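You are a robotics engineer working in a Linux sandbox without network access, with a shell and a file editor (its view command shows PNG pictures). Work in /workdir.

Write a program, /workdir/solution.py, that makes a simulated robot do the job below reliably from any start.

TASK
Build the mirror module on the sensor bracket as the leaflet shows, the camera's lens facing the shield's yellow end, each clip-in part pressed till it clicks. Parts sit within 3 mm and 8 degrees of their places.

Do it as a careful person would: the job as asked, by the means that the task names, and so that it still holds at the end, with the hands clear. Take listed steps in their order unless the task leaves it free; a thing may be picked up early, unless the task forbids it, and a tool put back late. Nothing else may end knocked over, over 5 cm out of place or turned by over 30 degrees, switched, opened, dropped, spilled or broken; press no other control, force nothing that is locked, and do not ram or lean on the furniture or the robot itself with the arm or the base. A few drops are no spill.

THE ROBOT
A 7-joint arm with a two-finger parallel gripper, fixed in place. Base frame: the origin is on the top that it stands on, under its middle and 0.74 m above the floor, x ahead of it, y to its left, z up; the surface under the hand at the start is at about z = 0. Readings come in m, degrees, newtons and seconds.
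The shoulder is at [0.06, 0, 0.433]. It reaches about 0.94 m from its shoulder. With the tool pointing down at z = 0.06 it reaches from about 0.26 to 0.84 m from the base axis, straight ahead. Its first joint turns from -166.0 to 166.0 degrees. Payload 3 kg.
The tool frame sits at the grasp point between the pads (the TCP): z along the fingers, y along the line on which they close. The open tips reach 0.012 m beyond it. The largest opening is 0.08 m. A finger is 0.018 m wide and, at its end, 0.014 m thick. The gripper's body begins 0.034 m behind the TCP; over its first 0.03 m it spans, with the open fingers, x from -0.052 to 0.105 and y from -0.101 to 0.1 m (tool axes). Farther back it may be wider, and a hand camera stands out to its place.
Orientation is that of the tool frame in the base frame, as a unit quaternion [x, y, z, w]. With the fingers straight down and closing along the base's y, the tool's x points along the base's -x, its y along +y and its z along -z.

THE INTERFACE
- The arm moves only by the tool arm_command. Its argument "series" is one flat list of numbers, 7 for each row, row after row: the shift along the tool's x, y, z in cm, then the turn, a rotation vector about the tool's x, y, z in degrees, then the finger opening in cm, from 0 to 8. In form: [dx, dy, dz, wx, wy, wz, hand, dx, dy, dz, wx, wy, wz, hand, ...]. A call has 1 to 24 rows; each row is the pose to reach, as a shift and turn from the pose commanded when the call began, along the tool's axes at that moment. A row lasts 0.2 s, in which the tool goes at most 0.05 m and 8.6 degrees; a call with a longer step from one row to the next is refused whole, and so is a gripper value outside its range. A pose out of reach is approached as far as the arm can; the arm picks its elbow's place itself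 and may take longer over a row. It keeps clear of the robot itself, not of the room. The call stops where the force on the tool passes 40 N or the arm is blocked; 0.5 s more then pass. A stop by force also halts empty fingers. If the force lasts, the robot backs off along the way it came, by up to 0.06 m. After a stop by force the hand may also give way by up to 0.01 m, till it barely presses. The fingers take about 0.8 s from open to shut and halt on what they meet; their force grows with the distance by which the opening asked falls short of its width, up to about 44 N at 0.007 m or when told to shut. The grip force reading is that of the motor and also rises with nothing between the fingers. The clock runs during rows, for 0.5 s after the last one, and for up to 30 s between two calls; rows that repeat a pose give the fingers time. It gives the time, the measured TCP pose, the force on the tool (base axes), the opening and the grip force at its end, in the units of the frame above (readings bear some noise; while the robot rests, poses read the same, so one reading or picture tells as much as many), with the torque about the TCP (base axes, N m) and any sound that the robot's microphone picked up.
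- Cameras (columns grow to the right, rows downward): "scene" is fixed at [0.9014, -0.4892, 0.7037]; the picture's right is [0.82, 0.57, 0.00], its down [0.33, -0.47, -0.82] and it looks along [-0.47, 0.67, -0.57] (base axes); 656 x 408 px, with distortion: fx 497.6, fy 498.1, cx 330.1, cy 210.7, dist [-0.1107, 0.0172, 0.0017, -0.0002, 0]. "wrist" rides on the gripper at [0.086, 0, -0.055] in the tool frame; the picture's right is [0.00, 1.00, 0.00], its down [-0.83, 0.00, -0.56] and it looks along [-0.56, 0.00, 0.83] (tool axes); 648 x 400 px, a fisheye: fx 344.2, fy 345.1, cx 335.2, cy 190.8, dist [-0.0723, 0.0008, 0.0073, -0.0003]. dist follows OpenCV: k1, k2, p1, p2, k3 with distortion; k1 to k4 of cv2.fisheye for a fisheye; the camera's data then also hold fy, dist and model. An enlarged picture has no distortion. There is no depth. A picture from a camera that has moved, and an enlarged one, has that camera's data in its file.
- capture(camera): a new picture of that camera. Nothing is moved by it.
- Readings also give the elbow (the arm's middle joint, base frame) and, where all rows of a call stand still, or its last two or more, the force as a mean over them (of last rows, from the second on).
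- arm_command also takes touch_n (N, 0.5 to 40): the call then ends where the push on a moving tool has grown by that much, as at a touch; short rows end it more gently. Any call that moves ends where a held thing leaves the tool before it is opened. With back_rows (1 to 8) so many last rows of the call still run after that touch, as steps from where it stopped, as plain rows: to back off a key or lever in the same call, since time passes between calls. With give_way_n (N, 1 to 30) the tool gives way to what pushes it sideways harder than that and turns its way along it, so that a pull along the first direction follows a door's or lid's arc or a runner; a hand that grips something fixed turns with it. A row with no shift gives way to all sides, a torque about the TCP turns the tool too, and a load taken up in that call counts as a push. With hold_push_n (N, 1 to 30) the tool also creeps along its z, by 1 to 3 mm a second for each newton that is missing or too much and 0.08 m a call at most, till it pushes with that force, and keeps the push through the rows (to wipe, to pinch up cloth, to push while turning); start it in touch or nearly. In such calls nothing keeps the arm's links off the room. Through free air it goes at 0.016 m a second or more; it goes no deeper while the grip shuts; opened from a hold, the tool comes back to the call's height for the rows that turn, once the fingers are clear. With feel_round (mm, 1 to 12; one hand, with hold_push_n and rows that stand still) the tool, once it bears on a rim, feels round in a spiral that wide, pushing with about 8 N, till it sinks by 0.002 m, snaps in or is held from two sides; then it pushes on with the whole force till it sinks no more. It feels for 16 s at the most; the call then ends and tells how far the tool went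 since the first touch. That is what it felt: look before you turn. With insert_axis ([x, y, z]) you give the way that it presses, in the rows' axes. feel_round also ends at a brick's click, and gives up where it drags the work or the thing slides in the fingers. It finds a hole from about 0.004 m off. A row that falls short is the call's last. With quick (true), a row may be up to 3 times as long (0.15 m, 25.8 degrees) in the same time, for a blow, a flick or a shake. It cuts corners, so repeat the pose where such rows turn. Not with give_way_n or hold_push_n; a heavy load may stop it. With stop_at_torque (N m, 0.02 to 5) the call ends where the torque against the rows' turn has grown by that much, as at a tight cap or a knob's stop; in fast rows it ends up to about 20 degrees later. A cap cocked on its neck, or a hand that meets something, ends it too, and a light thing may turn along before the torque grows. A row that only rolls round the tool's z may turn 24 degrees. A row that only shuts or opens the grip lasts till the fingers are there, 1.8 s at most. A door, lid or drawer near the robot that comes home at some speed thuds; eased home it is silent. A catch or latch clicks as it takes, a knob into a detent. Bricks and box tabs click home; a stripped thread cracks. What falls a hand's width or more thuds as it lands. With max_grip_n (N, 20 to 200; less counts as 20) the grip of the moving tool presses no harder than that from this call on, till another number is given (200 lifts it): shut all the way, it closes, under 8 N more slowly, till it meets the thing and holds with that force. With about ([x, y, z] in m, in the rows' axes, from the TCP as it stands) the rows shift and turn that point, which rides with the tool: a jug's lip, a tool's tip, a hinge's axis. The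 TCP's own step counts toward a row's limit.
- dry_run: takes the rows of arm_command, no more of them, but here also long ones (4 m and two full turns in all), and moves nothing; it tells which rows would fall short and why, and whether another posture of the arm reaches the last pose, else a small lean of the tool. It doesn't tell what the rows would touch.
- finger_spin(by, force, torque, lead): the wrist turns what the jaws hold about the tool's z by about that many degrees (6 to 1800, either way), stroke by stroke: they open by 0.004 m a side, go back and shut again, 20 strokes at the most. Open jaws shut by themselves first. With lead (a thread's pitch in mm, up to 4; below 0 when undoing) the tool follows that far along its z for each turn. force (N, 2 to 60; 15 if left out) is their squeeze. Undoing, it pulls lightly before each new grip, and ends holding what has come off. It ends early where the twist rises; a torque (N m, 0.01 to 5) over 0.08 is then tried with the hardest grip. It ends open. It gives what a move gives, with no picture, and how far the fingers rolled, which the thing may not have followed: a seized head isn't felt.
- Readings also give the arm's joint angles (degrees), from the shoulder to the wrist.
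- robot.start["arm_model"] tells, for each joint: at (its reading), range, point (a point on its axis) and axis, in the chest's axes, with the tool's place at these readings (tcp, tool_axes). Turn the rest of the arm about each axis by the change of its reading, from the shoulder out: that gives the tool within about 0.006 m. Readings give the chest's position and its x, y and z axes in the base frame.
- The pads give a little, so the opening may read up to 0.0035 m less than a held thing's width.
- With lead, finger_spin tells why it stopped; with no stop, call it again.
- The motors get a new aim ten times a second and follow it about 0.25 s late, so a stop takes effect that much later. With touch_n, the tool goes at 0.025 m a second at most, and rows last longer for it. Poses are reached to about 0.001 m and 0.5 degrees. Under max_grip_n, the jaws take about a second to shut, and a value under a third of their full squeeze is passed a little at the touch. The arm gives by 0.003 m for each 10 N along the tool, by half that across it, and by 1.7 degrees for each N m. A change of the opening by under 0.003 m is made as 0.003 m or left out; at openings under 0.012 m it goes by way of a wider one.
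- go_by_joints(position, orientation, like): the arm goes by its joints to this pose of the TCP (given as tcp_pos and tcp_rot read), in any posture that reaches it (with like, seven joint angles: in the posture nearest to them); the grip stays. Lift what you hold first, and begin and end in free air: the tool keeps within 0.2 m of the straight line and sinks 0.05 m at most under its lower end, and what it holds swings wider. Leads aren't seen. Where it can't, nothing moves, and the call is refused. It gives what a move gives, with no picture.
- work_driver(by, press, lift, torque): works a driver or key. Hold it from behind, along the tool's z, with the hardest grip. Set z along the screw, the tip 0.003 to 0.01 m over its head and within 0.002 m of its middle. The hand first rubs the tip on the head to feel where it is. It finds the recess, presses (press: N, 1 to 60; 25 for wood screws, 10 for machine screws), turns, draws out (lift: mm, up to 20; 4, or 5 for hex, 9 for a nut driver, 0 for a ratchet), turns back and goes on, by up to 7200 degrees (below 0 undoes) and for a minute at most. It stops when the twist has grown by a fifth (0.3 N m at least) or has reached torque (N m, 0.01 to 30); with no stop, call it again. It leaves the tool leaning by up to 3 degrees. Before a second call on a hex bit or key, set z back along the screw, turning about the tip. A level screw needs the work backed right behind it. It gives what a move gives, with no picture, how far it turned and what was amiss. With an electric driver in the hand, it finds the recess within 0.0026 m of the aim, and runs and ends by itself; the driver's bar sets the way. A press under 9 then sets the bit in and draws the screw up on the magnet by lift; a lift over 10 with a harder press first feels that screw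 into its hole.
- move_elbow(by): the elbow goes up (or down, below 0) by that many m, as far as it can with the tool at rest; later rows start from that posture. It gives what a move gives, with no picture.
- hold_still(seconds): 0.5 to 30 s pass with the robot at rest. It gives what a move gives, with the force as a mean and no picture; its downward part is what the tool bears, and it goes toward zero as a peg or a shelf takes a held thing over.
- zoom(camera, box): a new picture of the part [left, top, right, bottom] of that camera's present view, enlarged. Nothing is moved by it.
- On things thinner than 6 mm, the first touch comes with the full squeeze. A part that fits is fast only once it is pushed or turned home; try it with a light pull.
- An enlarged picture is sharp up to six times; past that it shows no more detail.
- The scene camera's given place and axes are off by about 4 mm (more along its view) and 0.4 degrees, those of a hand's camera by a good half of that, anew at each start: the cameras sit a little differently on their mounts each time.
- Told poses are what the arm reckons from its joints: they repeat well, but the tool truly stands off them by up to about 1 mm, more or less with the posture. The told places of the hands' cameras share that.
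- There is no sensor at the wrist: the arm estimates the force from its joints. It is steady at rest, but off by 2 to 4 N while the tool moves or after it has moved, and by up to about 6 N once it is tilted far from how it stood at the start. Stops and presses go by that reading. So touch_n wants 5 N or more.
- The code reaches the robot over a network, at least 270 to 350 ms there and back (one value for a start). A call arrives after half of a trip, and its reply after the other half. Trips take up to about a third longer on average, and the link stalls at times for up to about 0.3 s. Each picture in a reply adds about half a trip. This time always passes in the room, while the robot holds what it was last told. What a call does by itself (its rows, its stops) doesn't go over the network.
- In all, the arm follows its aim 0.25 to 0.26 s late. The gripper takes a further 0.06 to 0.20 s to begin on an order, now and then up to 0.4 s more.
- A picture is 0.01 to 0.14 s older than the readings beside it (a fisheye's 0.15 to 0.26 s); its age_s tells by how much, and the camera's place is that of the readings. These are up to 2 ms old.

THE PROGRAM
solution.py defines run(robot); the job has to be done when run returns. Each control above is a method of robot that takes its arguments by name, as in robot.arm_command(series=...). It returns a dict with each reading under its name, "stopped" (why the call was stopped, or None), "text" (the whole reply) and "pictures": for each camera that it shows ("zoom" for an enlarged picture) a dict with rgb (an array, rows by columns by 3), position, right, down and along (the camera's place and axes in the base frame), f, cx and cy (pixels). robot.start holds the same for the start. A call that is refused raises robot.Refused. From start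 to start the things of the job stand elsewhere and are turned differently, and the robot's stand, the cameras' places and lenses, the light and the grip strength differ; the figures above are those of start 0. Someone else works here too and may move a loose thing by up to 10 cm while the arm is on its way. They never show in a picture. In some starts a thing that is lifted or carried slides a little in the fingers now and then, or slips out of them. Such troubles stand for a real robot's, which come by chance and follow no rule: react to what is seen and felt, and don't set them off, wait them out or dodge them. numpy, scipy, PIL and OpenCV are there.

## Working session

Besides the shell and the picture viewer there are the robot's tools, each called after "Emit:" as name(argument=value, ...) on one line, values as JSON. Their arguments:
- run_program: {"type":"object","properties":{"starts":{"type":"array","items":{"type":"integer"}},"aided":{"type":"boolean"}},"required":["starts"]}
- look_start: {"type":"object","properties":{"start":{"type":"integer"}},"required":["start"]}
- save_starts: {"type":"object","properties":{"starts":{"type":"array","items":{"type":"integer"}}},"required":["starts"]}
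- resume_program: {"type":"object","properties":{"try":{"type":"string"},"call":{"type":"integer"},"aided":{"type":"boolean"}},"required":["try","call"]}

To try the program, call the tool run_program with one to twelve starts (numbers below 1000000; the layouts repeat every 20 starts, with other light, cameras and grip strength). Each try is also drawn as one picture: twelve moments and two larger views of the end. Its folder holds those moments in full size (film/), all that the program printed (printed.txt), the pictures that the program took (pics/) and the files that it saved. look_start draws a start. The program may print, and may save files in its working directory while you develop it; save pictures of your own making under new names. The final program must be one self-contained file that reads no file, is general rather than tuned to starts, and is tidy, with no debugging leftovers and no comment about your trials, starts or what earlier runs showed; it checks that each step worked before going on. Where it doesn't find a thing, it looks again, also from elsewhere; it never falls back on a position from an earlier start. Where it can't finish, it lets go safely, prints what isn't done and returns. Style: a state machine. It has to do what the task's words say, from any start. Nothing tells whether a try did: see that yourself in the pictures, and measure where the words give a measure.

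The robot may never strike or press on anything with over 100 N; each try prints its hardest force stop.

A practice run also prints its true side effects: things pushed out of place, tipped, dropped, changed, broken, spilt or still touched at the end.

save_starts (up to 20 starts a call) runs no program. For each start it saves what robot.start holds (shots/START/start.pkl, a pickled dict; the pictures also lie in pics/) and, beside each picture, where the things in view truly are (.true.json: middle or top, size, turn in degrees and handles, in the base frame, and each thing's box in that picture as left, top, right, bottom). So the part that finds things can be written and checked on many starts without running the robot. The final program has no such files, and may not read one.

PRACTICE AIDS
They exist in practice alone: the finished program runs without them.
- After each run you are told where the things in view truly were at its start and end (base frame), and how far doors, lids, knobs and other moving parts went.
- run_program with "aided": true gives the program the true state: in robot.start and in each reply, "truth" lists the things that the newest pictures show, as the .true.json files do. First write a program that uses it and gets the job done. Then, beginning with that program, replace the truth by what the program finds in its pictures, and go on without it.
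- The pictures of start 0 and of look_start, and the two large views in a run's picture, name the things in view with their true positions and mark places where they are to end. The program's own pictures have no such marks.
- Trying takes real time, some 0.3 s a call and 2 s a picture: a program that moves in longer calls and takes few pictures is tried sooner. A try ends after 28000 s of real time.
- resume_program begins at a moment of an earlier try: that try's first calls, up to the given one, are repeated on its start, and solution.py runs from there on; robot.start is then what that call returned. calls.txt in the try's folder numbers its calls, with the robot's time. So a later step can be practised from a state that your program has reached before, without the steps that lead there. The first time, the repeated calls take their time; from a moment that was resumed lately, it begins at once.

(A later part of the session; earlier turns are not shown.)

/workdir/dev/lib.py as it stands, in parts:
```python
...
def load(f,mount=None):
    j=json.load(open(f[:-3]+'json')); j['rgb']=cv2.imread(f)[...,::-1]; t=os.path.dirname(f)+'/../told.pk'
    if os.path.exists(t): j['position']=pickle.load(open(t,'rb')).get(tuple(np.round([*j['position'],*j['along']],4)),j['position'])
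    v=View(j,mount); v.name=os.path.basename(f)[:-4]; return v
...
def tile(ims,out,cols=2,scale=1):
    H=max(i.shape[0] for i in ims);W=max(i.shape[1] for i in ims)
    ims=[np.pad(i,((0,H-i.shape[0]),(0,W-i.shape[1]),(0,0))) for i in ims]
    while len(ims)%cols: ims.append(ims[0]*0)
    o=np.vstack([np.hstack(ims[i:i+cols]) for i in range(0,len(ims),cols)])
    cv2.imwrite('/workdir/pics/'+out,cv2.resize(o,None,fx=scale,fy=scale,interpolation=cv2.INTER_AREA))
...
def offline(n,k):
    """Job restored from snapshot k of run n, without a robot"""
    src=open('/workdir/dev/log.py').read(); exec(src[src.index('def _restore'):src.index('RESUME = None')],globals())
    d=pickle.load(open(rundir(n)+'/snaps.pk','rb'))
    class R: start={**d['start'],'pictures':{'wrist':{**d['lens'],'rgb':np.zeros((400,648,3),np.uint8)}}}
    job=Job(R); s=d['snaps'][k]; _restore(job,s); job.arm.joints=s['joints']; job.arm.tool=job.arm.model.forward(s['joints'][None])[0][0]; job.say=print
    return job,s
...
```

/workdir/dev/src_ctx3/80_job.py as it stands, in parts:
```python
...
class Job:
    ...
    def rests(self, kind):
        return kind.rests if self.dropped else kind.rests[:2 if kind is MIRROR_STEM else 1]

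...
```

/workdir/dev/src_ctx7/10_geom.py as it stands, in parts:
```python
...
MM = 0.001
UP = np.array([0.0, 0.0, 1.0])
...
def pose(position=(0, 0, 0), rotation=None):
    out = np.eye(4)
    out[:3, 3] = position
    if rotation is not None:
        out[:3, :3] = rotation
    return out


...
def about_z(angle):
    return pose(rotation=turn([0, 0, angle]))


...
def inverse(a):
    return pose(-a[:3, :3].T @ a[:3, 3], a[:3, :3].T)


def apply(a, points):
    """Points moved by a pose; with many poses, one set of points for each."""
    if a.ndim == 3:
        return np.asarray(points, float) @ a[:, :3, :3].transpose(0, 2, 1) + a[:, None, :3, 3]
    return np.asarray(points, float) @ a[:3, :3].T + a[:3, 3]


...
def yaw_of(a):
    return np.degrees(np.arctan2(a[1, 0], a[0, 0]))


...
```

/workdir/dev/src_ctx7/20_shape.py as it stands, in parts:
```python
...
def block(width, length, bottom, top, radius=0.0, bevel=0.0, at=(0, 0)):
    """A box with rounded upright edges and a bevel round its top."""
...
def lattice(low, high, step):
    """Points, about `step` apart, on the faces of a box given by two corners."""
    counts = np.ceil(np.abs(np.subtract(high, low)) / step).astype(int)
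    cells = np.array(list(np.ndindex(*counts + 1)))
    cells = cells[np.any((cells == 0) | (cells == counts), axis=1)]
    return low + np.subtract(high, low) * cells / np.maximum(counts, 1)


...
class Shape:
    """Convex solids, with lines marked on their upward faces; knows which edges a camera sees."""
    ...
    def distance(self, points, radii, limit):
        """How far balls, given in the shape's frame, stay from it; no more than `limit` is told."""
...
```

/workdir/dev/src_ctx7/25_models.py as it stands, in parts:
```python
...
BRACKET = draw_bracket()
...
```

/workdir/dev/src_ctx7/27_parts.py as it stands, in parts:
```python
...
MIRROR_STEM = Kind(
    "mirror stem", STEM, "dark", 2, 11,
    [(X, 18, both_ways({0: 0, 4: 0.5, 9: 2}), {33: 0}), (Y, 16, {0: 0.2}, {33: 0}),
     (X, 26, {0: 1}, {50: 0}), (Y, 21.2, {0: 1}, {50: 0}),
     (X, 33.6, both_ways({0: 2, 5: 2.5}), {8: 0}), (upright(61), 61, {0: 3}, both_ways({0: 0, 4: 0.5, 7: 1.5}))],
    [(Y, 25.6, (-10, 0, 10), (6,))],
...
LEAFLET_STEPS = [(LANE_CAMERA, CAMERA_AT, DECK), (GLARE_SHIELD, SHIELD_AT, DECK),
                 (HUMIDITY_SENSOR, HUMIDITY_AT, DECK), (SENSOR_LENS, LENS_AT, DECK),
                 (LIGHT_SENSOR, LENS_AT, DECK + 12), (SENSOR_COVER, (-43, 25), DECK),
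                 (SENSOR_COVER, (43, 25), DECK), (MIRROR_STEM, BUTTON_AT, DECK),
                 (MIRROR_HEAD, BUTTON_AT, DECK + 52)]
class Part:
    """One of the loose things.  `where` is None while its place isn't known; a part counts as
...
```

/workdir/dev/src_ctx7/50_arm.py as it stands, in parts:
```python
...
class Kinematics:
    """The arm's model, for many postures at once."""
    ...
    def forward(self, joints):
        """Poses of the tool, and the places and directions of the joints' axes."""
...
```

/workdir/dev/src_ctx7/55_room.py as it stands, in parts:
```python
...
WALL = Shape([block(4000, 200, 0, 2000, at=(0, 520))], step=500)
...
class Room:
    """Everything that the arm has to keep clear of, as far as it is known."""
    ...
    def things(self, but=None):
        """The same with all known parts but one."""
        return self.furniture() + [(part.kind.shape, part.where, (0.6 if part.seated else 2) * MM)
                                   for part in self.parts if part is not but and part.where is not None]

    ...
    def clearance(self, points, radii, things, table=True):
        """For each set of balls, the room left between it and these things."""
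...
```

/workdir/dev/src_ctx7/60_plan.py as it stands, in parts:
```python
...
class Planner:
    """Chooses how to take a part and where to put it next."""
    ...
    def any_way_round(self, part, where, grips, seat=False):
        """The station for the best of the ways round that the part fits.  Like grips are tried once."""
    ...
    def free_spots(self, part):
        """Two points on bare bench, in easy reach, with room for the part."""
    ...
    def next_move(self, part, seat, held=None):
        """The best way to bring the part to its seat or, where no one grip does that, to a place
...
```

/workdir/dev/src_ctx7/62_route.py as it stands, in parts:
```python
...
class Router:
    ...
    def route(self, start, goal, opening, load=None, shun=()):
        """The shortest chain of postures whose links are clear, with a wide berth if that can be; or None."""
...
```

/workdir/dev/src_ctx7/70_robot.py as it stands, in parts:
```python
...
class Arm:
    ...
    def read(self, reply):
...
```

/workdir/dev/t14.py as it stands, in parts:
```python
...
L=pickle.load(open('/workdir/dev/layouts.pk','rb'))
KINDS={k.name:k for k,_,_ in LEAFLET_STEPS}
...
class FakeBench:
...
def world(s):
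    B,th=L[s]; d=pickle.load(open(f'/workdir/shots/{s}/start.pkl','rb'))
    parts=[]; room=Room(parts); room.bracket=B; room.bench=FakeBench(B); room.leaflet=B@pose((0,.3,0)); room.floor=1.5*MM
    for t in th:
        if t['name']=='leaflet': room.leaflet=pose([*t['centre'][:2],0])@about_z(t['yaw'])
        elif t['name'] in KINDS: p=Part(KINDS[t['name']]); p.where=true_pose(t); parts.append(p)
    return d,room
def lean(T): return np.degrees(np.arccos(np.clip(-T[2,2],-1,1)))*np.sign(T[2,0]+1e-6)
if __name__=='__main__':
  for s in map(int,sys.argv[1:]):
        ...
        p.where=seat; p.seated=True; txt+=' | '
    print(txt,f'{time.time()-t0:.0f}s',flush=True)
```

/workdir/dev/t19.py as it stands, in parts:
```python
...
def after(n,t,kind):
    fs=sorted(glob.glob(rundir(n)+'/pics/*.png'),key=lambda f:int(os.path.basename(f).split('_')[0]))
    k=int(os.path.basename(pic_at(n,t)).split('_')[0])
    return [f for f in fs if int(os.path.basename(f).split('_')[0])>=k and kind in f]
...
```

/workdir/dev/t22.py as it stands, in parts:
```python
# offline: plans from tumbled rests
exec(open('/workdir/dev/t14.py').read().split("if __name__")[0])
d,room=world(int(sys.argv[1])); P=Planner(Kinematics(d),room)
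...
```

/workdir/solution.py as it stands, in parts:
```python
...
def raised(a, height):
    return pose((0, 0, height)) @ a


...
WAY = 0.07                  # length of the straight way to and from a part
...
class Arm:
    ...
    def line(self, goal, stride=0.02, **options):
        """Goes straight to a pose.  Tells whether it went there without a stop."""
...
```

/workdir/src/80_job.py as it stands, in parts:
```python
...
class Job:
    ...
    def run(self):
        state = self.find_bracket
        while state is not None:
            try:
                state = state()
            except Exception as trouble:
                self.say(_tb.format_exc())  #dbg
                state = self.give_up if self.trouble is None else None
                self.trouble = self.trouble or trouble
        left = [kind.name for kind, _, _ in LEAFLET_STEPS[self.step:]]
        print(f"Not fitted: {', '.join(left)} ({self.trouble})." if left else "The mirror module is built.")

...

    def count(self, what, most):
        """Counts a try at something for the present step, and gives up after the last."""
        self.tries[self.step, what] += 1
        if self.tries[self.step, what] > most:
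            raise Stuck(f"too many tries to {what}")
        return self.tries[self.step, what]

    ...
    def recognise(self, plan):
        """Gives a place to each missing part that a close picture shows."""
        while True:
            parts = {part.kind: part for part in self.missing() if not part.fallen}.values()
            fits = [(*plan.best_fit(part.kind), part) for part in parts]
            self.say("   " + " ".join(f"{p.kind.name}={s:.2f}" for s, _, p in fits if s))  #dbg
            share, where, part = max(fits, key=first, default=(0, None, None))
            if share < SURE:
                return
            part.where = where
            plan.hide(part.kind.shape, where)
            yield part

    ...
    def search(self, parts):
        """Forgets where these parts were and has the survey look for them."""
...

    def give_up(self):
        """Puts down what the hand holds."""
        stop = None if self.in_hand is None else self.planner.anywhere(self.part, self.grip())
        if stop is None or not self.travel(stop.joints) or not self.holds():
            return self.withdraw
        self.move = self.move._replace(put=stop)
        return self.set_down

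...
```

```bash
cd /workdir; cat > dev/t35.py <<'E'
"""Monte-Carlo of the planner on recombined layouts: t35.py FIRST LAST"""
src=open('/workdir/dev/t14.py').read(); exec(src[:src.index("if __name__")])
import collections
POOL=collections.defaultdict(list)
for s in range(20):
    B,th=L[s]
    for t in th:
        if t['name'] in KINDS or t['name']=='leaflet': POOL[t['name']].append(apply(inverse(B),t['centre']))
def mixed(seed):
    rng=np.random.default_rng(seed)
    s=rng.choice([0,1,2,12,13,15,16,17,3,4,14])
    B,_=L[s]; d=pickle.load(open(f'/workdir/shots/{s}/start.pkl','rb'))
    parts=[]; room=Room(parts); room.bracket=B; room.bench=FakeBench(B); room.floor=1.5*MM
    room.leaflet=B@pose((rng.uniform(-.11,.12),rng.uniform(.23,.33),0))@about_z(rng.uniform(-18,18))
    room.cartons=[(Shape([block(rng.uniform(150,190),rng.uniform(120,190),0,rng.uniform(66,110))],step=10),B@pose((x,y,0))@about_z(rng.uniform(-5,5))) for x in (-.58,.58) for y in (.055,.305)]
    for kind,_,_ in LEAFLET_STEPS[::-1]:
        for _ in range(1000):
            c=POOL[kind.name][rng.integers(len(POOL[kind.name]))]*[1,1,0]+np.r_[rng.normal(size=2)*0.025,0]
            w=B@pose(c)@about_z(rng.uniform(0,360))@kind.rests[rng.integers(1,3) if kind is MIRROR_STEM else 0]
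            pts=apply(w,kind.shape.points); r=np.hypot(*apply(B,c)[:2])
            if not 0.17<r<0.9 or apply(inverse(B),pts)[:,1].min()<-0.31: continue
            if room.clearance(pts[None],0,room.things(),False)[0]>0.011: break
        p=Part(kind); p.where=w; parts.append(p)
    return s,d,room
def play(d,room):
    P=Planner(Kinematics(d),room); txt=''; ok=True
    for kind,at,z in LEAFLET_STEPS:
        c=[p for p in room.parts if p.kind is kind and not p.seated]
        seat=room.bracket@pose((at[0]*MM,at[1]*MM,z*MM)); own=''
        for n in range(9):
            m=None
            for plan in (lambda p:P.next_move(p,seat),P.drag_move):
                for p in c:
                    m=plan(p)
                    if m is not None: break
                if m is not None: break
            if m is None or n==8:
                p=c[0]; own+=f' FAIL at {(p.where[:2,3]*1000).round()} B {(apply(inverse(room.bracket),p.where[:3,3])[:2]*1000).round()} yaw {yaw_of(p.where):.0f}'; ok=False; break
            if not m.width: own+=' D'
            elif not m.put.seat: own+=f' R{m.cost:.0f}'
            elif m.cost>6: own+=f' S{m.cost:.0f}'
            p.where=m.put.where
            if m.put.seat: break
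        p.where=seat; p.seated=True
        if own: txt+=kind.name.split()[1][:4]+own+' |'
    return ok,txt
if __name__=='__main__':
  for seed in range(int(sys.argv[1]),int(sys.argv[2])):
    s,d,room=mixed(seed); t0=time.time(); ok,txt=play(d,room)
    print(seed,f'robot{s}','ok' if ok else 'BAD',txt,f'{time.time()-t0:.0f}s',flush=True)
E
export OMP_NUM_THREADS=1; (timeout 560 python3 dev/t35.py 0 60 > /tmp/mc0.txt 2>&1 &); timeout 560 python3 dev/t35.py 100 160 > /tmp/mc1.txt 2>&1; cat /tmp/mc0.txt /tmp/mc1.txt | grep -c ok; cat /tmp/mc0.txt /tmp/mc1.txt | grep -v " ok " | cut -c1-220
```

```text
65
0 robot4 BAD lens D D D D D D D D FAIL at [ 642. -274.] B [209. -16.] yaw 27 |stem R9 R6 | 64s
12 robot16 BAD came FAIL at [140. 112.] B [-151. -137.] yaw 161 |cove R8 |stem R18 R14 S8 |head S21 | 21s
24 robot13 BAD stem FAIL at [ 133. -110.] B [444. -95.] yaw 113 |head D R6 | 12s
31 robot16 BAD came FAIL at [143. 103.] B [-142. -133.] yaw 22 |shie D |stem D D D D D D D D FAIL at [ 167. -366.] B [ 327. -110.] yaw -62 |head R24 S21 | 99s
106 robot16 BAD came R12 S7 |shie FAIL at [121. 172.] B [-211. -156.] yaw 24 |stem R14 S8 |head S22 | 14s
115 robot16 BAD came FAIL at [134. 111.] B [-149. -142.] yaw -173 |stem R19 R13 S8 |head S22 | 14s
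126 robot12 BAD lens D D D D D D D D FAIL at [ -22. -480.] B [  38. -304.] yaw 119 |stem R6 |head D | 53s
129 robot16 BAD came R12 |shie FAIL at [133. 150.] B [-189. -144.] yaw -19 |sens D |cove R6 |cove R7 |stem R13 S8 |head S22 | 26s
140 robot16 BAD shie FAIL at [ 119. -127.] B [  88. -158.] yaw -92 |stem R17 R13 S8 |head S22 | 20s
```

```bash
cd /workdir; cat > dev/t36.py <<'E'
"""t36.py SEED STEP: why a step fails in a mixed layout; draws the map"""
src=open('/workdir/dev/t35.py').read(); exec(src[:src.rindex("if __name__")])
def chart(room,hi=None,tool=None):
    im=np.full((700,700,3),255,np.uint8); f=lambda p:np.int32(np.c_[350-p[:,1]*420,560-p[:,0]*420]*8)
    for shape,w,_ in room.things():
        if shape is WALL: continue
        for so in shape.solids[:1] if shape is BRACKET else shape.solids: cv2.polylines(im,[cv2.convexHull(f(apply(w,so)))],True,(0,0,255) if hi is not None and w is hi.where else (90,90,90),1,cv2.LINE_AA,3)
    return im
if __name__=='__main__':
  ims=[]
  for a in sys.argv[1:]:
    seed,step=map(int,a.split(':')); s,d,room=mixed(seed); P=Planner(Kinematics(d),room)
    for k,(kind,at,z) in enumerate(LEAFLET_STEPS):
        p=[p for p in room.parts if p.kind is kind and not p.seated][0]; seat=room.bracket@pose((at[0]*MM,at[1]*MM,z*MM))
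        if k==step: break
        p.where=seat; p.seated=True
    pick=P.any_way_round(p,p.where,kind.grips); st=P.any_way_round(p,seat,kind.grips,True)
    print(a,kind.name,'picks',np.isfinite(pick.costs).sum(),'seatings',np.isfinite(st.costs).sum(),'spots',[x[:2,3] for x in P.free_spots(p)])
    for q in room.parts:
        if q is not p and not q.seated:
            w,q.where=q.where,None; n=np.isfinite(P.any_way_round(p,seat,kind.grips,True).costs).sum(); m=np.isfinite(P.any_way_round(p,p.where,kind.grips).costs).sum(); q.where=w
            if n!=np.isfinite(st.costs).sum() or m!=np.isfinite(pick.costs).sum(): print('   without',q.kind.name,m,n)
    ims.append(chart(room,p))
  tile(ims,'a.png',3 if len(ims)>4 else 2,0.7)
E
OMP_NUM_THREADS=1 python3 dev/t36.py 0:3 126:3 31:7 24:7 12:0 140:1
```

```text
0:3 sensor lens picks 28 seatings 0 spots [array([ 0.415, -0.326]), array([ 0.288, -0.34 ])]
   without mirror head 30 0
126:3 sensor lens picks 8 seatings 0 spots [array([ 0.068, -0.488]), array([ 0.47, -0.25])]
31:7 mirror stem picks 0 seatings 6 spots [array([ 0.448, -0.269]), array([0.387, 0.351])]
24:7 mirror stem picks 0 seatings 278 spots [array([0.403, 0.345]), array([ 0.429, -0.22 ])]
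12:0 lane camera picks 0 seatings 26 spots [array([0.476, 0.182]), array([-0.003, -0.479])]
140:1 glare shield picks 0 seatings 42 spots [array([ 0.211, -0.453]), array([-0.029, -0.473])]
```

View /workdir/pics/a.png

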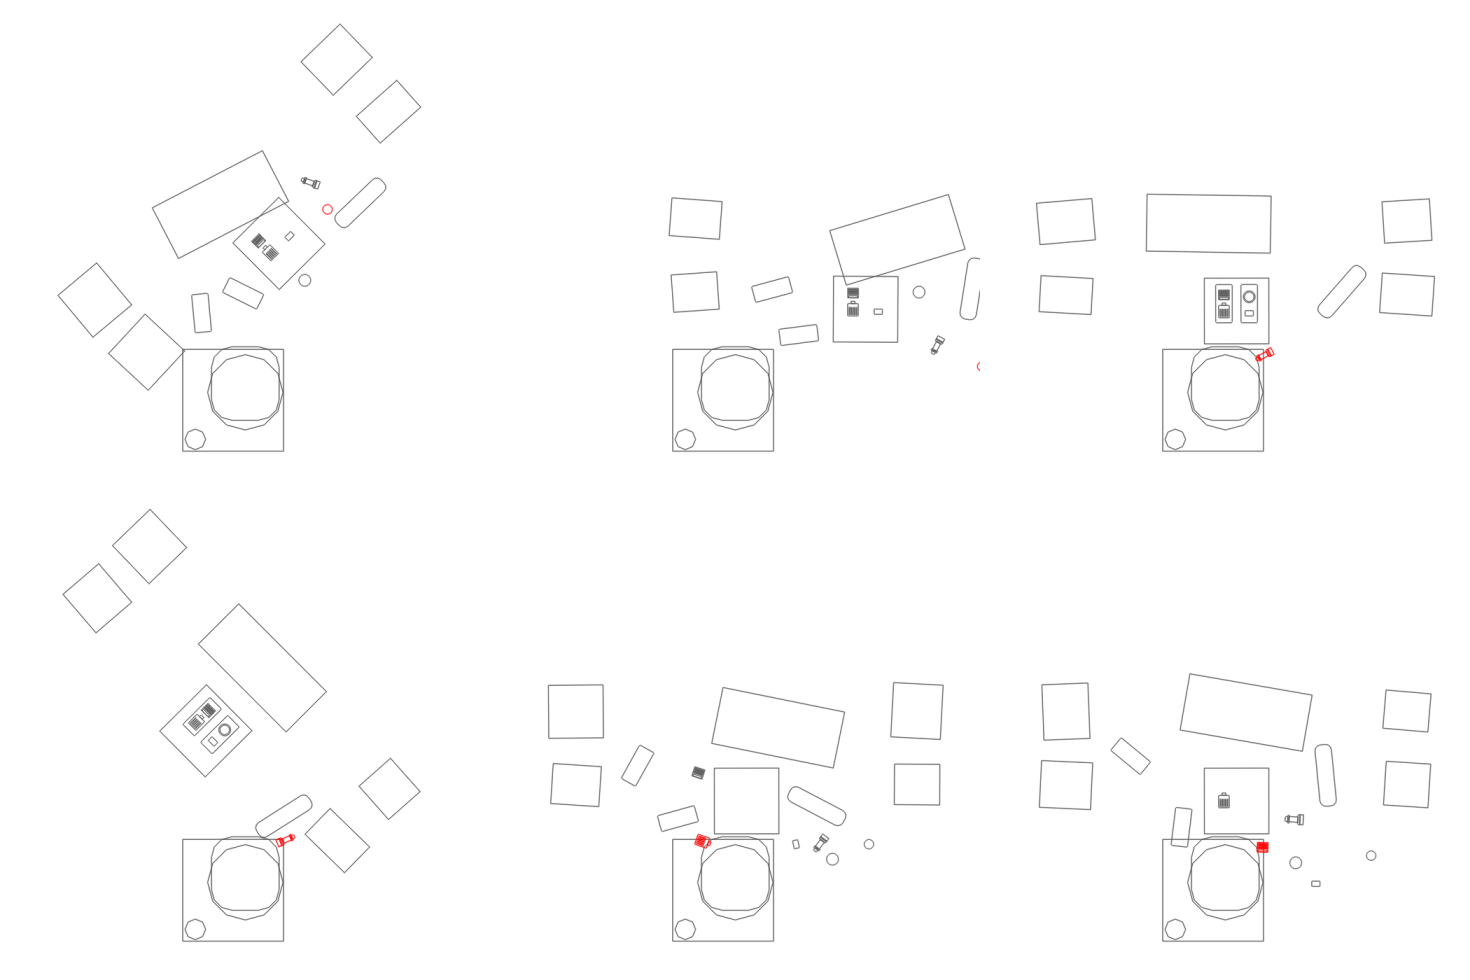

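```bash
cd /workdir; cat > dev/t37.py <<'E'
src=open('/workdir/dev/t14.py').read(); exec(src[:src.index("if __name__")])
for d in sorted(glob.glob('runs/03[12]_start*')):
    s=int(d.split('start')[1]); job,sn=offline(f"{int(d[5:8])}.{s}",0); room=job.room
    lf=inverse(room.bracket)@room.leaflet
    pts=apply(room.leaflet,lattice((-211,-97,0),(211,97,0),4)*MM)+0.004*UP
    g=BRACKET.distance(apply(inverse(room.bracket),pts),np.zeros(len(pts)),1.).min()
    best=[]
    for p in room.parts:
        c=apply(p.where,p.kind.shape.middle); q=apply(p.where,p.kind.shape.points)
        f=lambda c:np.max([c[...,0]-0.146,-0.2-c[...,0],c[...,1]-0.213,-0.13-c[...,1]],axis=0)
        best.append((round(f(c)*1000),round(f(q).min()*1000),p.kind.name))
    gaps=min((room.clearance(apply(p.where,p.kind.shape.points)[None],0,[(a,b,0) for a,b,_ in room.things(but=p)],False)[0],p.kind.name) for p in room.parts)
    print(s,(lf[:2,3]*1000).round(),round(yaw_of(lf)),'gap',round(g*1000),sorted(best)[:2],round(gaps[0]*1000),gaps[1])
E
OMP_NUM_THREADS=1 python3 dev/t37.py
```

```text
40 [  3. 321.] -4 gap 104 [(63, 45, 'glare shield'), (75, 29, 'sensor cover')] 2 mirror stem
41 [ 65. 265.] 9 gap 26 [(62, -6, 'sensor cover'), (134, 116, 'lane camera')] 20 glare shield
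42 [  3. 312.] -18 gap 61 [(81, 13, 'sensor cover'), (81, 24, 'sensor cover')] 20 glare shield
43 [ 19. 295.] 6 gap 71 [(42, 17, 'sensor cover'), (128, 104, 'lane camera')] 20 glare shield
44 [-48. 295.] -2 gap 81 [(86, 17, 'sensor cover'), (109, 43, 'sensor cover')] 20 glare shield
45 [ 49. 322.] 2 gap 107 [(86, 49, 'sensor cover'), (156, 132, 'glare shield')] 6 mirror head
46 [ 49. 270.] 5 gap 46 [(30, -8, 'sensor cover'), (157, 128, 'lane camera')] 20 glare shield
47 [ 62. 291.] -11 gap 70 [(91, 75, 'glare shield'), (109, 41, 'sensor cover')] 1 light sensor
48 [ -5. 318.] -11 gap 85 [(61, 32, 'sensor cover'), (156, 137, 'glare shield')] 13 lane camera
49 [ 26. 236.] -6 gap 19 [(22, -10, 'sensor cover'), (116, 98, 'glare shield')] 20 lane camera
49 [ 21. 236.] -6 gap 17 [(22, -11, 'sensor cover'), (115, 98, 'glare shield')] 20 glare shield
50 [110. 313.] 12 gap 61 [(99, 42, 'sensor cover'), (107, 38, 'sensor cover')] 20 glare shield
51 [ 12. 267.] -10 gap 38 [(68, 18, 'sensor cover'), (98, 42, 'sensor cover')] 20 glare shield
52 [-106.  238.] 4 gap 29 [(52, 0, 'sensor cover'), (148, 134, 'glare shield')] 3 lane camera
53 [-83. 262.] 11 gap 45 [(23, 3, 'light sensor'), (151, 135, 'sensor lens')] 20 glare shield
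54 [117. 269.] 6 gap 37 [(106, 62, 'sensor cover'), (174, 148, 'lane camera')] 2 sensor lens
55 [ 26. 251.] 0 gap 42 [(39, 15, 'mirror stem'), (136, 116, 'light sensor')] 20 glare shield
56 [-60. 271.] -10 gap 31 [(46, -18, 'sensor cover'), (110, 84, 'lane camera')] 20 glare shield
57 [-137.  294.] -13 gap 41 [(62, 31, 'mirror stem'), (193, 173, 'light sensor')] 20 glare shield
58 [-68. 278.] -6 gap 49 [(92, 66, 'lane camera'), (121, 76, 'sensor cover')] 20 glare shield
59 [-90. 303.] 20 gap 76 [(85, 25, 'sensor cover'), (114, 67, 'sensor cover')] 20 glare shield
```

```bash
cd /workdir; python3 - <<'E'
s=open('dev/t35.py').read()
s=s.replace("""    room.leaflet=B@pose((rng.uniform(-.11,.12),rng.uniform(.23,.33),0))@about_z(rng.uniform(-18,18))
""","""    while True:
        room.leaflet=B@pose((rng.uniform(-.14,.14),rng.uniform(.22,.33),0))@about_z(rng.uniform(-20,20))
        pts=apply(inverse(B)@room.leaflet,lattice((-211,-97,0),(211,97,0),4)*MM)+0.004*UP
        if BRACKET.distance(pts,np.zeros(len(pts)),1.).min()>0.012: break
""").replace("""            if room.clearance(pts[None],0,room.things(),False)[0]>0.011: break""","""            q=apply(B,c)
            if max(q[0]-0.146,-0.2-q[0],q[1]-0.213,-0.13-q[1])<0.015: continue
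            if room.clearance(pts[None],0,room.things(),False)[0]>(0.001 if rng.random()<0.5 else 0.015): break""")
open('dev/t35.py','w').write(s)
E
export OMP_NUM_THREADS=1; (timeout 1700 python3 dev/t35.py 1000 1200 > /tmp/mc0.txt 2>&1 &); timeout 1700 python3 dev/t35.py 2000 2200 > /tmp/mc1.txt 2>&1; cat /tmp/mc0.txt /tmp/mc1.txt | grep -c ok; cat /tmp/mc0.txt /tmp/mc1.txt | grep -v " ok " | cut -c1-220
```

```text
Still running in the background as job /tmp/bash_jobs.1000/2974d30e6e64 (pid 7821).
```

```bash
cd /workdir; cat /tmp/mc0.txt /tmp/mc1.txt | grep -c ok; cat /tmp/mc0.txt /tmp/mc1.txt | grep -v " ok " | cut -c1-220
```

```text
200
1003 robot12 BAD sens FAIL at [ 523. -720.] B [276. 242.] yaw 174 |lens S8 |stem R6 | 11s
1033 robot16 BAD came D FAIL at [150. 141.] B [-180. -126.] yaw -73 |stem R13 S8 |head R25 S22 | 20s
1053 robot12 BAD sens FAIL at [ 123. -885.] B [ 443. -157.] yaw -171 |stem R6 |head R5 | 9s
2047 robot12 BAD cove R7 |stem FAIL at [  21. -892.] B [ 450. -259.] yaw -158 |head R6 | 13s
2066 robot14 BAD stem R9 R6 |head FAIL at [ 320. -836.] B [393.  45.] yaw 10 | 8s
2081 robot16 BAD came R7 |shie D |stem D D D D D D D D FAIL at [ 491. -250.] B [212. 214.] yaw -3 |head S21 | 68s
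```

```bash
cd /workdir; grep -v "press\|seat 0\|over \[" runs/032_start56/log.txt | cut -c1-150 | sed -n 22,75p; cat dev/t31.py; sed -n 70,84p runs/032_start56/calls.txt
```

```text
  64    sensor cover=0.94 mirror head=0.24
  64    
  64    sensor cover=0.91 mirror head=0.20
  64    
  64 survey: 2431 open, worth 0.80, missing ['mirror head']
  74    mirror head=0.23
  74 survey: 1673 open, worth 0.66, missing ['mirror head']
  88    mirror head=0.79
  88    
  88 survey: 951 open, worth 0.50, missing []
  94 survey: 679 open, worth 0.50, missing []
 106 survey: 401 open, worth 0.23, missing []
 106 -- snap 0 call 51
 106 == lane camera: cost 11.3 w 36 lean 18 > 18 seat False tilt 0 > 0
 117   look [0.59, 0.78, 0.15, 0.29, 0.19] 0.78
 117     moved [3.41 0.74 0.64] 0.0
 126   grasp off [-0.46 -0.36 -0.79] width 35.3
 142   in hand 0.76 [ 0.7  -0.    0.95] [ 0.12  0.23 -0.38] snap 1
 146   set down [-0.26 -0.02  0.86] [-2.1 -1.7  3.2]
 151 -- snap 2 call 70
 151 == lane camera: cost 7.4 w 36 lean 12 > 12 seat False tilt 0 > 0
 160   look [0.85, 0.85, 0.12, 0.57, 0.17] 0.85
 160     moved [ 0.34 -0.13  0.46] 0.1
 170   grasp off [-0.5  -0.24 -0.62] width 35.3
      [178] heard: thud
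      [178] stopped: the held thing left the tool; the commanded pose is now the measured one
 178    NO ROUTE snap 3
 178   in B frame [ 0.54 -0.18  0.27] from 0.528 to 0.532 call 82
 178   LOST at [ 0.1  -0.58  0.27] the held thing left the tool; the commanded pose is now the measured one
 183 survey: 5845 open, worth 0.98, missing ['lane camera']
 186    leads [(0.3, array([ 0.28, -0.04]), 0.14), (np.float64(0.05), array([ 0.04, -0.58]), np.float64(0.03)), (np.float64(0.49), array([ 0.06, -0.09
 186   -- examine snap 5 call 88
 204   examine lane camera [ 0.04 -0.58  0.  ] r 0.03 views 3 share 0.80 [ 0.05 -0.58  0.01] tilt 0
 204 -- snap 6 call 98
 204 == lane camera: cost 4.0 w 36 lean 24 > 24 seat True tilt 0 > 0
 214   look [0.8, 0.8, 0.17, 0.5, 0.16] 0.80
 214     moved [0.21 0.37 0.3 ] 0.1
 223   grasp off [ 0.23  0.23 -0.3 ] width 35.3
 236   in hand 0.86 [-1.84  0.01  6.76] [ 0.24 -6.53 -0.18] snap 7
 251   check 0.82 [-0.09  0.15  0.21] [0.02 0.08 0.24]
 251 -- snap 8 call 120
 251 == glare shield: cost 1.8 w 36 lean 0 > 0 seat True tilt 0 > 0
 258   look [0.67, 0.67, 0.13, 0.38, 0.13] 0.84
 258     moved [-1.91  0.69  0.97] 0.0
 268   grasp off [ 0.2   0.17 -0.43] width 0.0
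 269   grasp failed None (np.float64(0.0004738089000969487), np.float64(0.33108977056347777))
 272 survey: 6115 open, worth 0.99, missing ['glare shield', 'sensor cover', 'sensor cover']
 277    glare shield=0.91 sensor cover=0.44
 277    sensor cover=0.44
 277    sensor cover=0.92
 277    
 277    sensor cover=0.91
 277    
 277 survey: 3558 open, worth 0.96, missing []
exec(open('/workdir/dev/lib.py').read())
for a in sys.argv[1:]:
    n,k=a.split(':'); job,s=offline(n,int(k)); R=job.router
    load=None if s['in_hand'] is None else (job.part,s['in_hand'])
    print(a,s['joints'],s['goal'],'room',R.room_at(np.array([s['joints'],s['goal']]),s['opening'],load),job.arm.tool[:3,3],lean_of(job.arm.tool),s['opening'])
    tools,piv,_=job.arm.model.forward(s['joints'][None])
    for t in job.room.things():
        h,l=job.room.clearance(*hand_points(tools,s['opening']),[t],False)[0],job.room.clearance(*link_points(piv),[t],False)[0]
        if min(h,l)<0.019: print('   near',t[1][:3,3],h,l)
    print('   bench',job.room.for_hand(tools,s['opening'],[]),job.room.for_links(piv,[]))
    ch=R.route(s['joints'],s['goal'],s['opening'],load); print(ch)
    if ch is not None: print(job.arm.model.forward(ch)[0][:,:3,3])
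70 150.6 s arm_command
71 155.3 s go_by_joints
72 157.2 s go_by_joints
73 159.1 s go_by_joints
74 160.4 s hold_still
75 160.7 s zoom
76 163.2 s arm_command
77 167.8 s arm_command
78 169.6 s arm_command
79 172.0 s arm_command
80 174.2 s go_by_joints
81 176.2 s go_by_joints
82 177.9 s go_by_joints
83 179.4 s arm_command
84 181.3 s arm_command
```

```bash
cd /workdir; cat > /tmp/t.py <<'E'
exec(open('/workdir/dev/lib.py').read())
job,s=offline("32.56",2); job.room.floor=1.5*MM
p=job.parts[0]; m=job.planner.next_move(p,job.seat()); print(m.cost,m.pick.tool[:3,3],m.put.tool[:3,3],m.pick.joints,m.put.joints,yaw_of(m.pick.where),yaw_of(m.put.where))
ih=inverse(m.pick.tool)@m.pick.where
ch=job.router.route(m.pick.joints,m.put.joints,0.036,(p,ih)); print(ch, job.arm.model.forward(ch)[0][:,:3,3])
job,s=offline("32.56",3); print(s['joints'],s['goal'],job.arm.model.forward(s['goal'][None])[0][0])
job,s=offline("32.56",1); print(s['joints'],s['tool'])
E
OMP_NUM_THREADS=1 python3 /tmp/t.py
```

```text
7.440812560779052 [ 0.459 -0.287  0.021] [ 0.46  -0.28   0.021] [-16.334  34.144 -15.175 133.831 -13.826  14.688 -70.319] [-45.211  34.813   7.141 127.339   8.337  27.349  33.596] -35.30792939913486 -170.30792939913488
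[[-16.334  34.144 -15.175 133.831 -13.826  14.688 -70.319]
 [-48.354   8.515  10.278 149.872  12.631  31.289  30.912]
 [-45.211  34.813   7.141 127.339   8.337  27.349  33.596]] [[ 0.467 -0.275  0.089]
 [ 0.383 -0.236  0.189]
 [ 0.463 -0.295  0.089]]
[-68.8  27.2 -12.9 105.4 -16.1  65.4 -44.1] [-45.211  34.813   7.141 127.339   8.337  27.349  33.596] [[-0.165  0.986 -0.035  0.463]
 [ 0.964  0.168  0.205 -0.295]
 [ 0.208 -0.    -0.978  0.089]
 [ 0.     0.     0.     1.   ]]
[-58.2  44.3  18.2 128.4  22.9  12.7  58.3] [[ 0.555  0.814  0.175  0.455]
 [ 0.775 -0.582  0.248 -0.292]
 [ 0.303 -0.002 -0.953  0.035]
 [ 0.     0.     0.     1.   ]]
```

```bash
cd /workdir; kill -- -$(cat /tmp/bash_jobs.1000/2974d30e6e64/pid) 2>/dev/null; pkill -f t35.py; python3 - <<'E'
s=open('src/80_job.py').read()
s=s.replace("""                self.say(_tb.format_exc())  #dbg
                state = self.give_up if self.trouble is None else None
                self.trouble = self.trouble or trouble
""","""                self.say(_tb.format_exc())  #dbg
                state = None if state == self.withdraw else self.after(trouble)
""")
s=s.replace("""    def count(self, what, most):""","""    def after(self, trouble):
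        \"\"\"The state that follows a fault: the step is begun anew a few times, then the job is given up.\"\"\"
        self.tries["faults"] += 1
        if self.trouble is not None:
            return self.withdraw
        if isinstance(trouble, Stuck) or self.tries["faults"] > 4:
            self.trouble = trouble
            return self.give_up
        return self.find_bracket if self.room.bench is None else self.begin_anew

    def count(self, what, most):""")
s=s.replace("""    def give_up(self):""","""    def begin_anew(self):
        \"\"\"Backs off from a step that broke off and trusts no loose part's place.\"\"\"
        self.arm.line(raised(self.arm.tool, WAY))
        if self.in_hand is not None:
            return self.put_aside
        return self.search([part for part in self.parts if not part.seated])

    def give_up(self):""")
open('src/80_job.py','w').write(s)
E
cat > dev/final.sh <<'E'
#!/bin/bash
# final.sh: the tidy build
cd /workdir && cat src/*.py | grep -v '#dbg$' > solution.py && python3 -m py_compile solution.py && wc -l solution.py
E
chmod +x dev/final.sh; dev/final.sh; python3 -m pyflakes solution.py; python3 -m pycodestyle --version; awk 'length>120{c++} length>130{d++} END{print c,d}' solution.py; grep -n "dbg\|VERBOSE\|say(\|_snap" solution.py
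```

```text
2360 solution.py
25 5
python3.13: No module named pyflakes
python3.13: No module named pycodestyle
```

```bash
cd /workdir; cat > dev/lint.py <<'E'
import ast,collections,re
src=open('/workdir/solution.py').read(); tree=ast.parse(src)
loads=collections.Counter()
for n in ast.walk(tree):
    if isinstance(n,ast.Name) and isinstance(n.ctx,ast.Load): loads[n.id]+=1
    if isinstance(n,ast.Attribute) and isinstance(n.ctx,ast.Load): loads['.'+n.attr]+=1
for n in tree.body:
    names=[]
    if isinstance(n,(ast.FunctionDef,ast.ClassDef)): names=[n.name]
    elif isinstance(n,ast.Assign): names=[x.id for t in n.targets for x in ast.walk(t) if isinstance(x,ast.Name)]
    elif isinstance(n,(ast.Import,ast.ImportFrom)): names=[a.asname or a.name for a in n.names]
    for x in names:
        if not loads[x] and x!='run': print('unused global',x)
    if isinstance(n,ast.ClassDef):
        for m in n.body:
            if isinstance(m,ast.FunctionDef) and not m.name.startswith('__') and not loads['.'+m.name]: print('unused method',n.name,m.name)
for n in ast.walk(tree):
    if isinstance(n,ast.Attribute) and isinstance(n.ctx,ast.Store) and not loads['.'+n.attr]: print('unused attr',n.attr,n.lineno)
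    if isinstance(n,ast.FunctionDef):
        st={x.id for x in ast.walk(n) if isinstance(x,ast.Name) and isinstance(x.ctx,ast.Store)}|{a.arg for a in n.args.args}|{h.name for h in ast.walk(n) if isinstance(h,ast.ExceptHandler) and h.name}
        ld={x.id for x in ast.walk(n) if isinstance(x,ast.Name) and isinstance(x.ctx,ast.Load)}
        for x in st-ld-{'_','self','cls'}: print('unused local',n.name,x)
for k,l in enumerate(src.splitlines(),1):
    if len(l)>120: print(k,len(l),l.strip()[:100])
L=src.splitlines()
for k,l in enumerate(L):
    if re.match(r'(def|class) ',l) and not (L[k-1]==''==L[k-2] or L[k-2].startswith('# ---')): print('blank before',k+1)
    if l.startswith('# ---') and not (L[k-1]==''==L[k-2] and L[k-3]!=''): print('blank before header',k+1)
E
python3 dev/lint.py
```

```text
unused method View on_level
unused local travel refusal
454 133 self.pinches = pinches + [(frame, width, off_middle(places), off_middle(heights)) for frame, width, 
515 121 [(way, width, {0: cost}, {11: 0, 14: 0.1, 17.7: 0.3, 19.5: 1.2}) for way, width, cost in ((Y, 18, 0)
516 126 [(X, 28, (-6, 0, 6), (2.4, 8.5, 14.6)), (Y, 18, (-8, 0, 8), (2.4, 8.5, 14.6)), (upright(17), 17, (-8
772 123 [20, 20, 5, 3, 3, 3, 0.4, 0.4, 0.4] + [0.2, 0.2, 0.04] * len(views), (1.2, 0.8, 0.4, 0.2, 0.12))
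842 124 card = cv2.morphologyEx(((self.tones["card"] > 0.5) & self.shown).astype(np.uint8), cv2.MORPH_OPEN, 
1080 127 self.distances = np.array([cv2.distanceTransform(np.uint8(~fresh[bins].any(axis=0)), cv2.DIST_L2, 3)
1125 122 apart = np.vstack([sample(distance, origin + stride * (window + shifts)) for distance in self.distan
1137 123 return [vectors[index] @ rotations.transpose(0, 2, 1) for vectors in (shape.points - shape.middle, s
1147 123 rotations, places = (rotations[:, None] @ turns).reshape(-1, 3, 3), (places[:, None] + steps[:, :3])
1186 129 across, up = np.arange(-radius - cell, radius + cell, cell), np.arange(np.min(shape.high - shape.low
1193 123 tilts = [Rotation.align_vectors([UP], [way])[0].as_matrix() for way in globe(0 if kind.round else 2 
1205 138 fits.append(best_of(traces, kind, polish(traces, outlines, rotations[order], near[np.argmax(scores[:
1207 127 return max(*fits, best_of(traces, kind, polish(traces, outlines, turned[:, :3, :3], turned[:, :3, 3]
1288 157 JAW = Shape([prism(oblong(20, 15, at=(0, 7)), -7, 12.5), np.vstack([level(oblong(23, 9, at=(0, 11)),
1335 124 fixed = [(STAND, np.eye(4), 4), (BRACKET, self.bracket, 0.6), (LEAFLET, self.leaflet, 10), (WALL, se
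1458 123 station.costs[left] = (bother[left] + 0.5 * rank + self.model.strain(low[left]) + 0.5 * self.model.s
1508 126 return plain, Station.cheapest([plain, *(self.eased(part, where, grips, angle) for angle in (12, 24)
1764 126 reply = self.robot.go_by_joints(position=tool[:3, 3].tolist(), orientation=turned.tolist(), like=pos
2087 128 loose = sorted((part for part in self.parts if part.kind is kind and not part.seated), key=lambda pa
2101 128 near = [outline.mean(axis=0) for outline in room.bench.cartons if np.linalg.norm(outline - middle, a
2111 122 return self.search([part for part in self.parts if not part.seated and gap(part.where, self.part.whe
2135 131 starts = [middle @ about_z(angle) @ inverse(middle) @ before for angle in range(0, 1 if spins or par
2147 122 shifted = fit_freely(plan.view, [(kind.shape, where)], level_frame, (3, 3, 0.4, 0.01, 0.01, 0.01), p
2288 136 where, share = max((fit_freely(view, [(kind.shape, raised(seat, height))], raised(seat, height), (0.
2334 123 return (lambda: self.examine(part, apply(put.where, part.kind.shape.middle), 0.03)) if part.fallen e
blank before header 560
```

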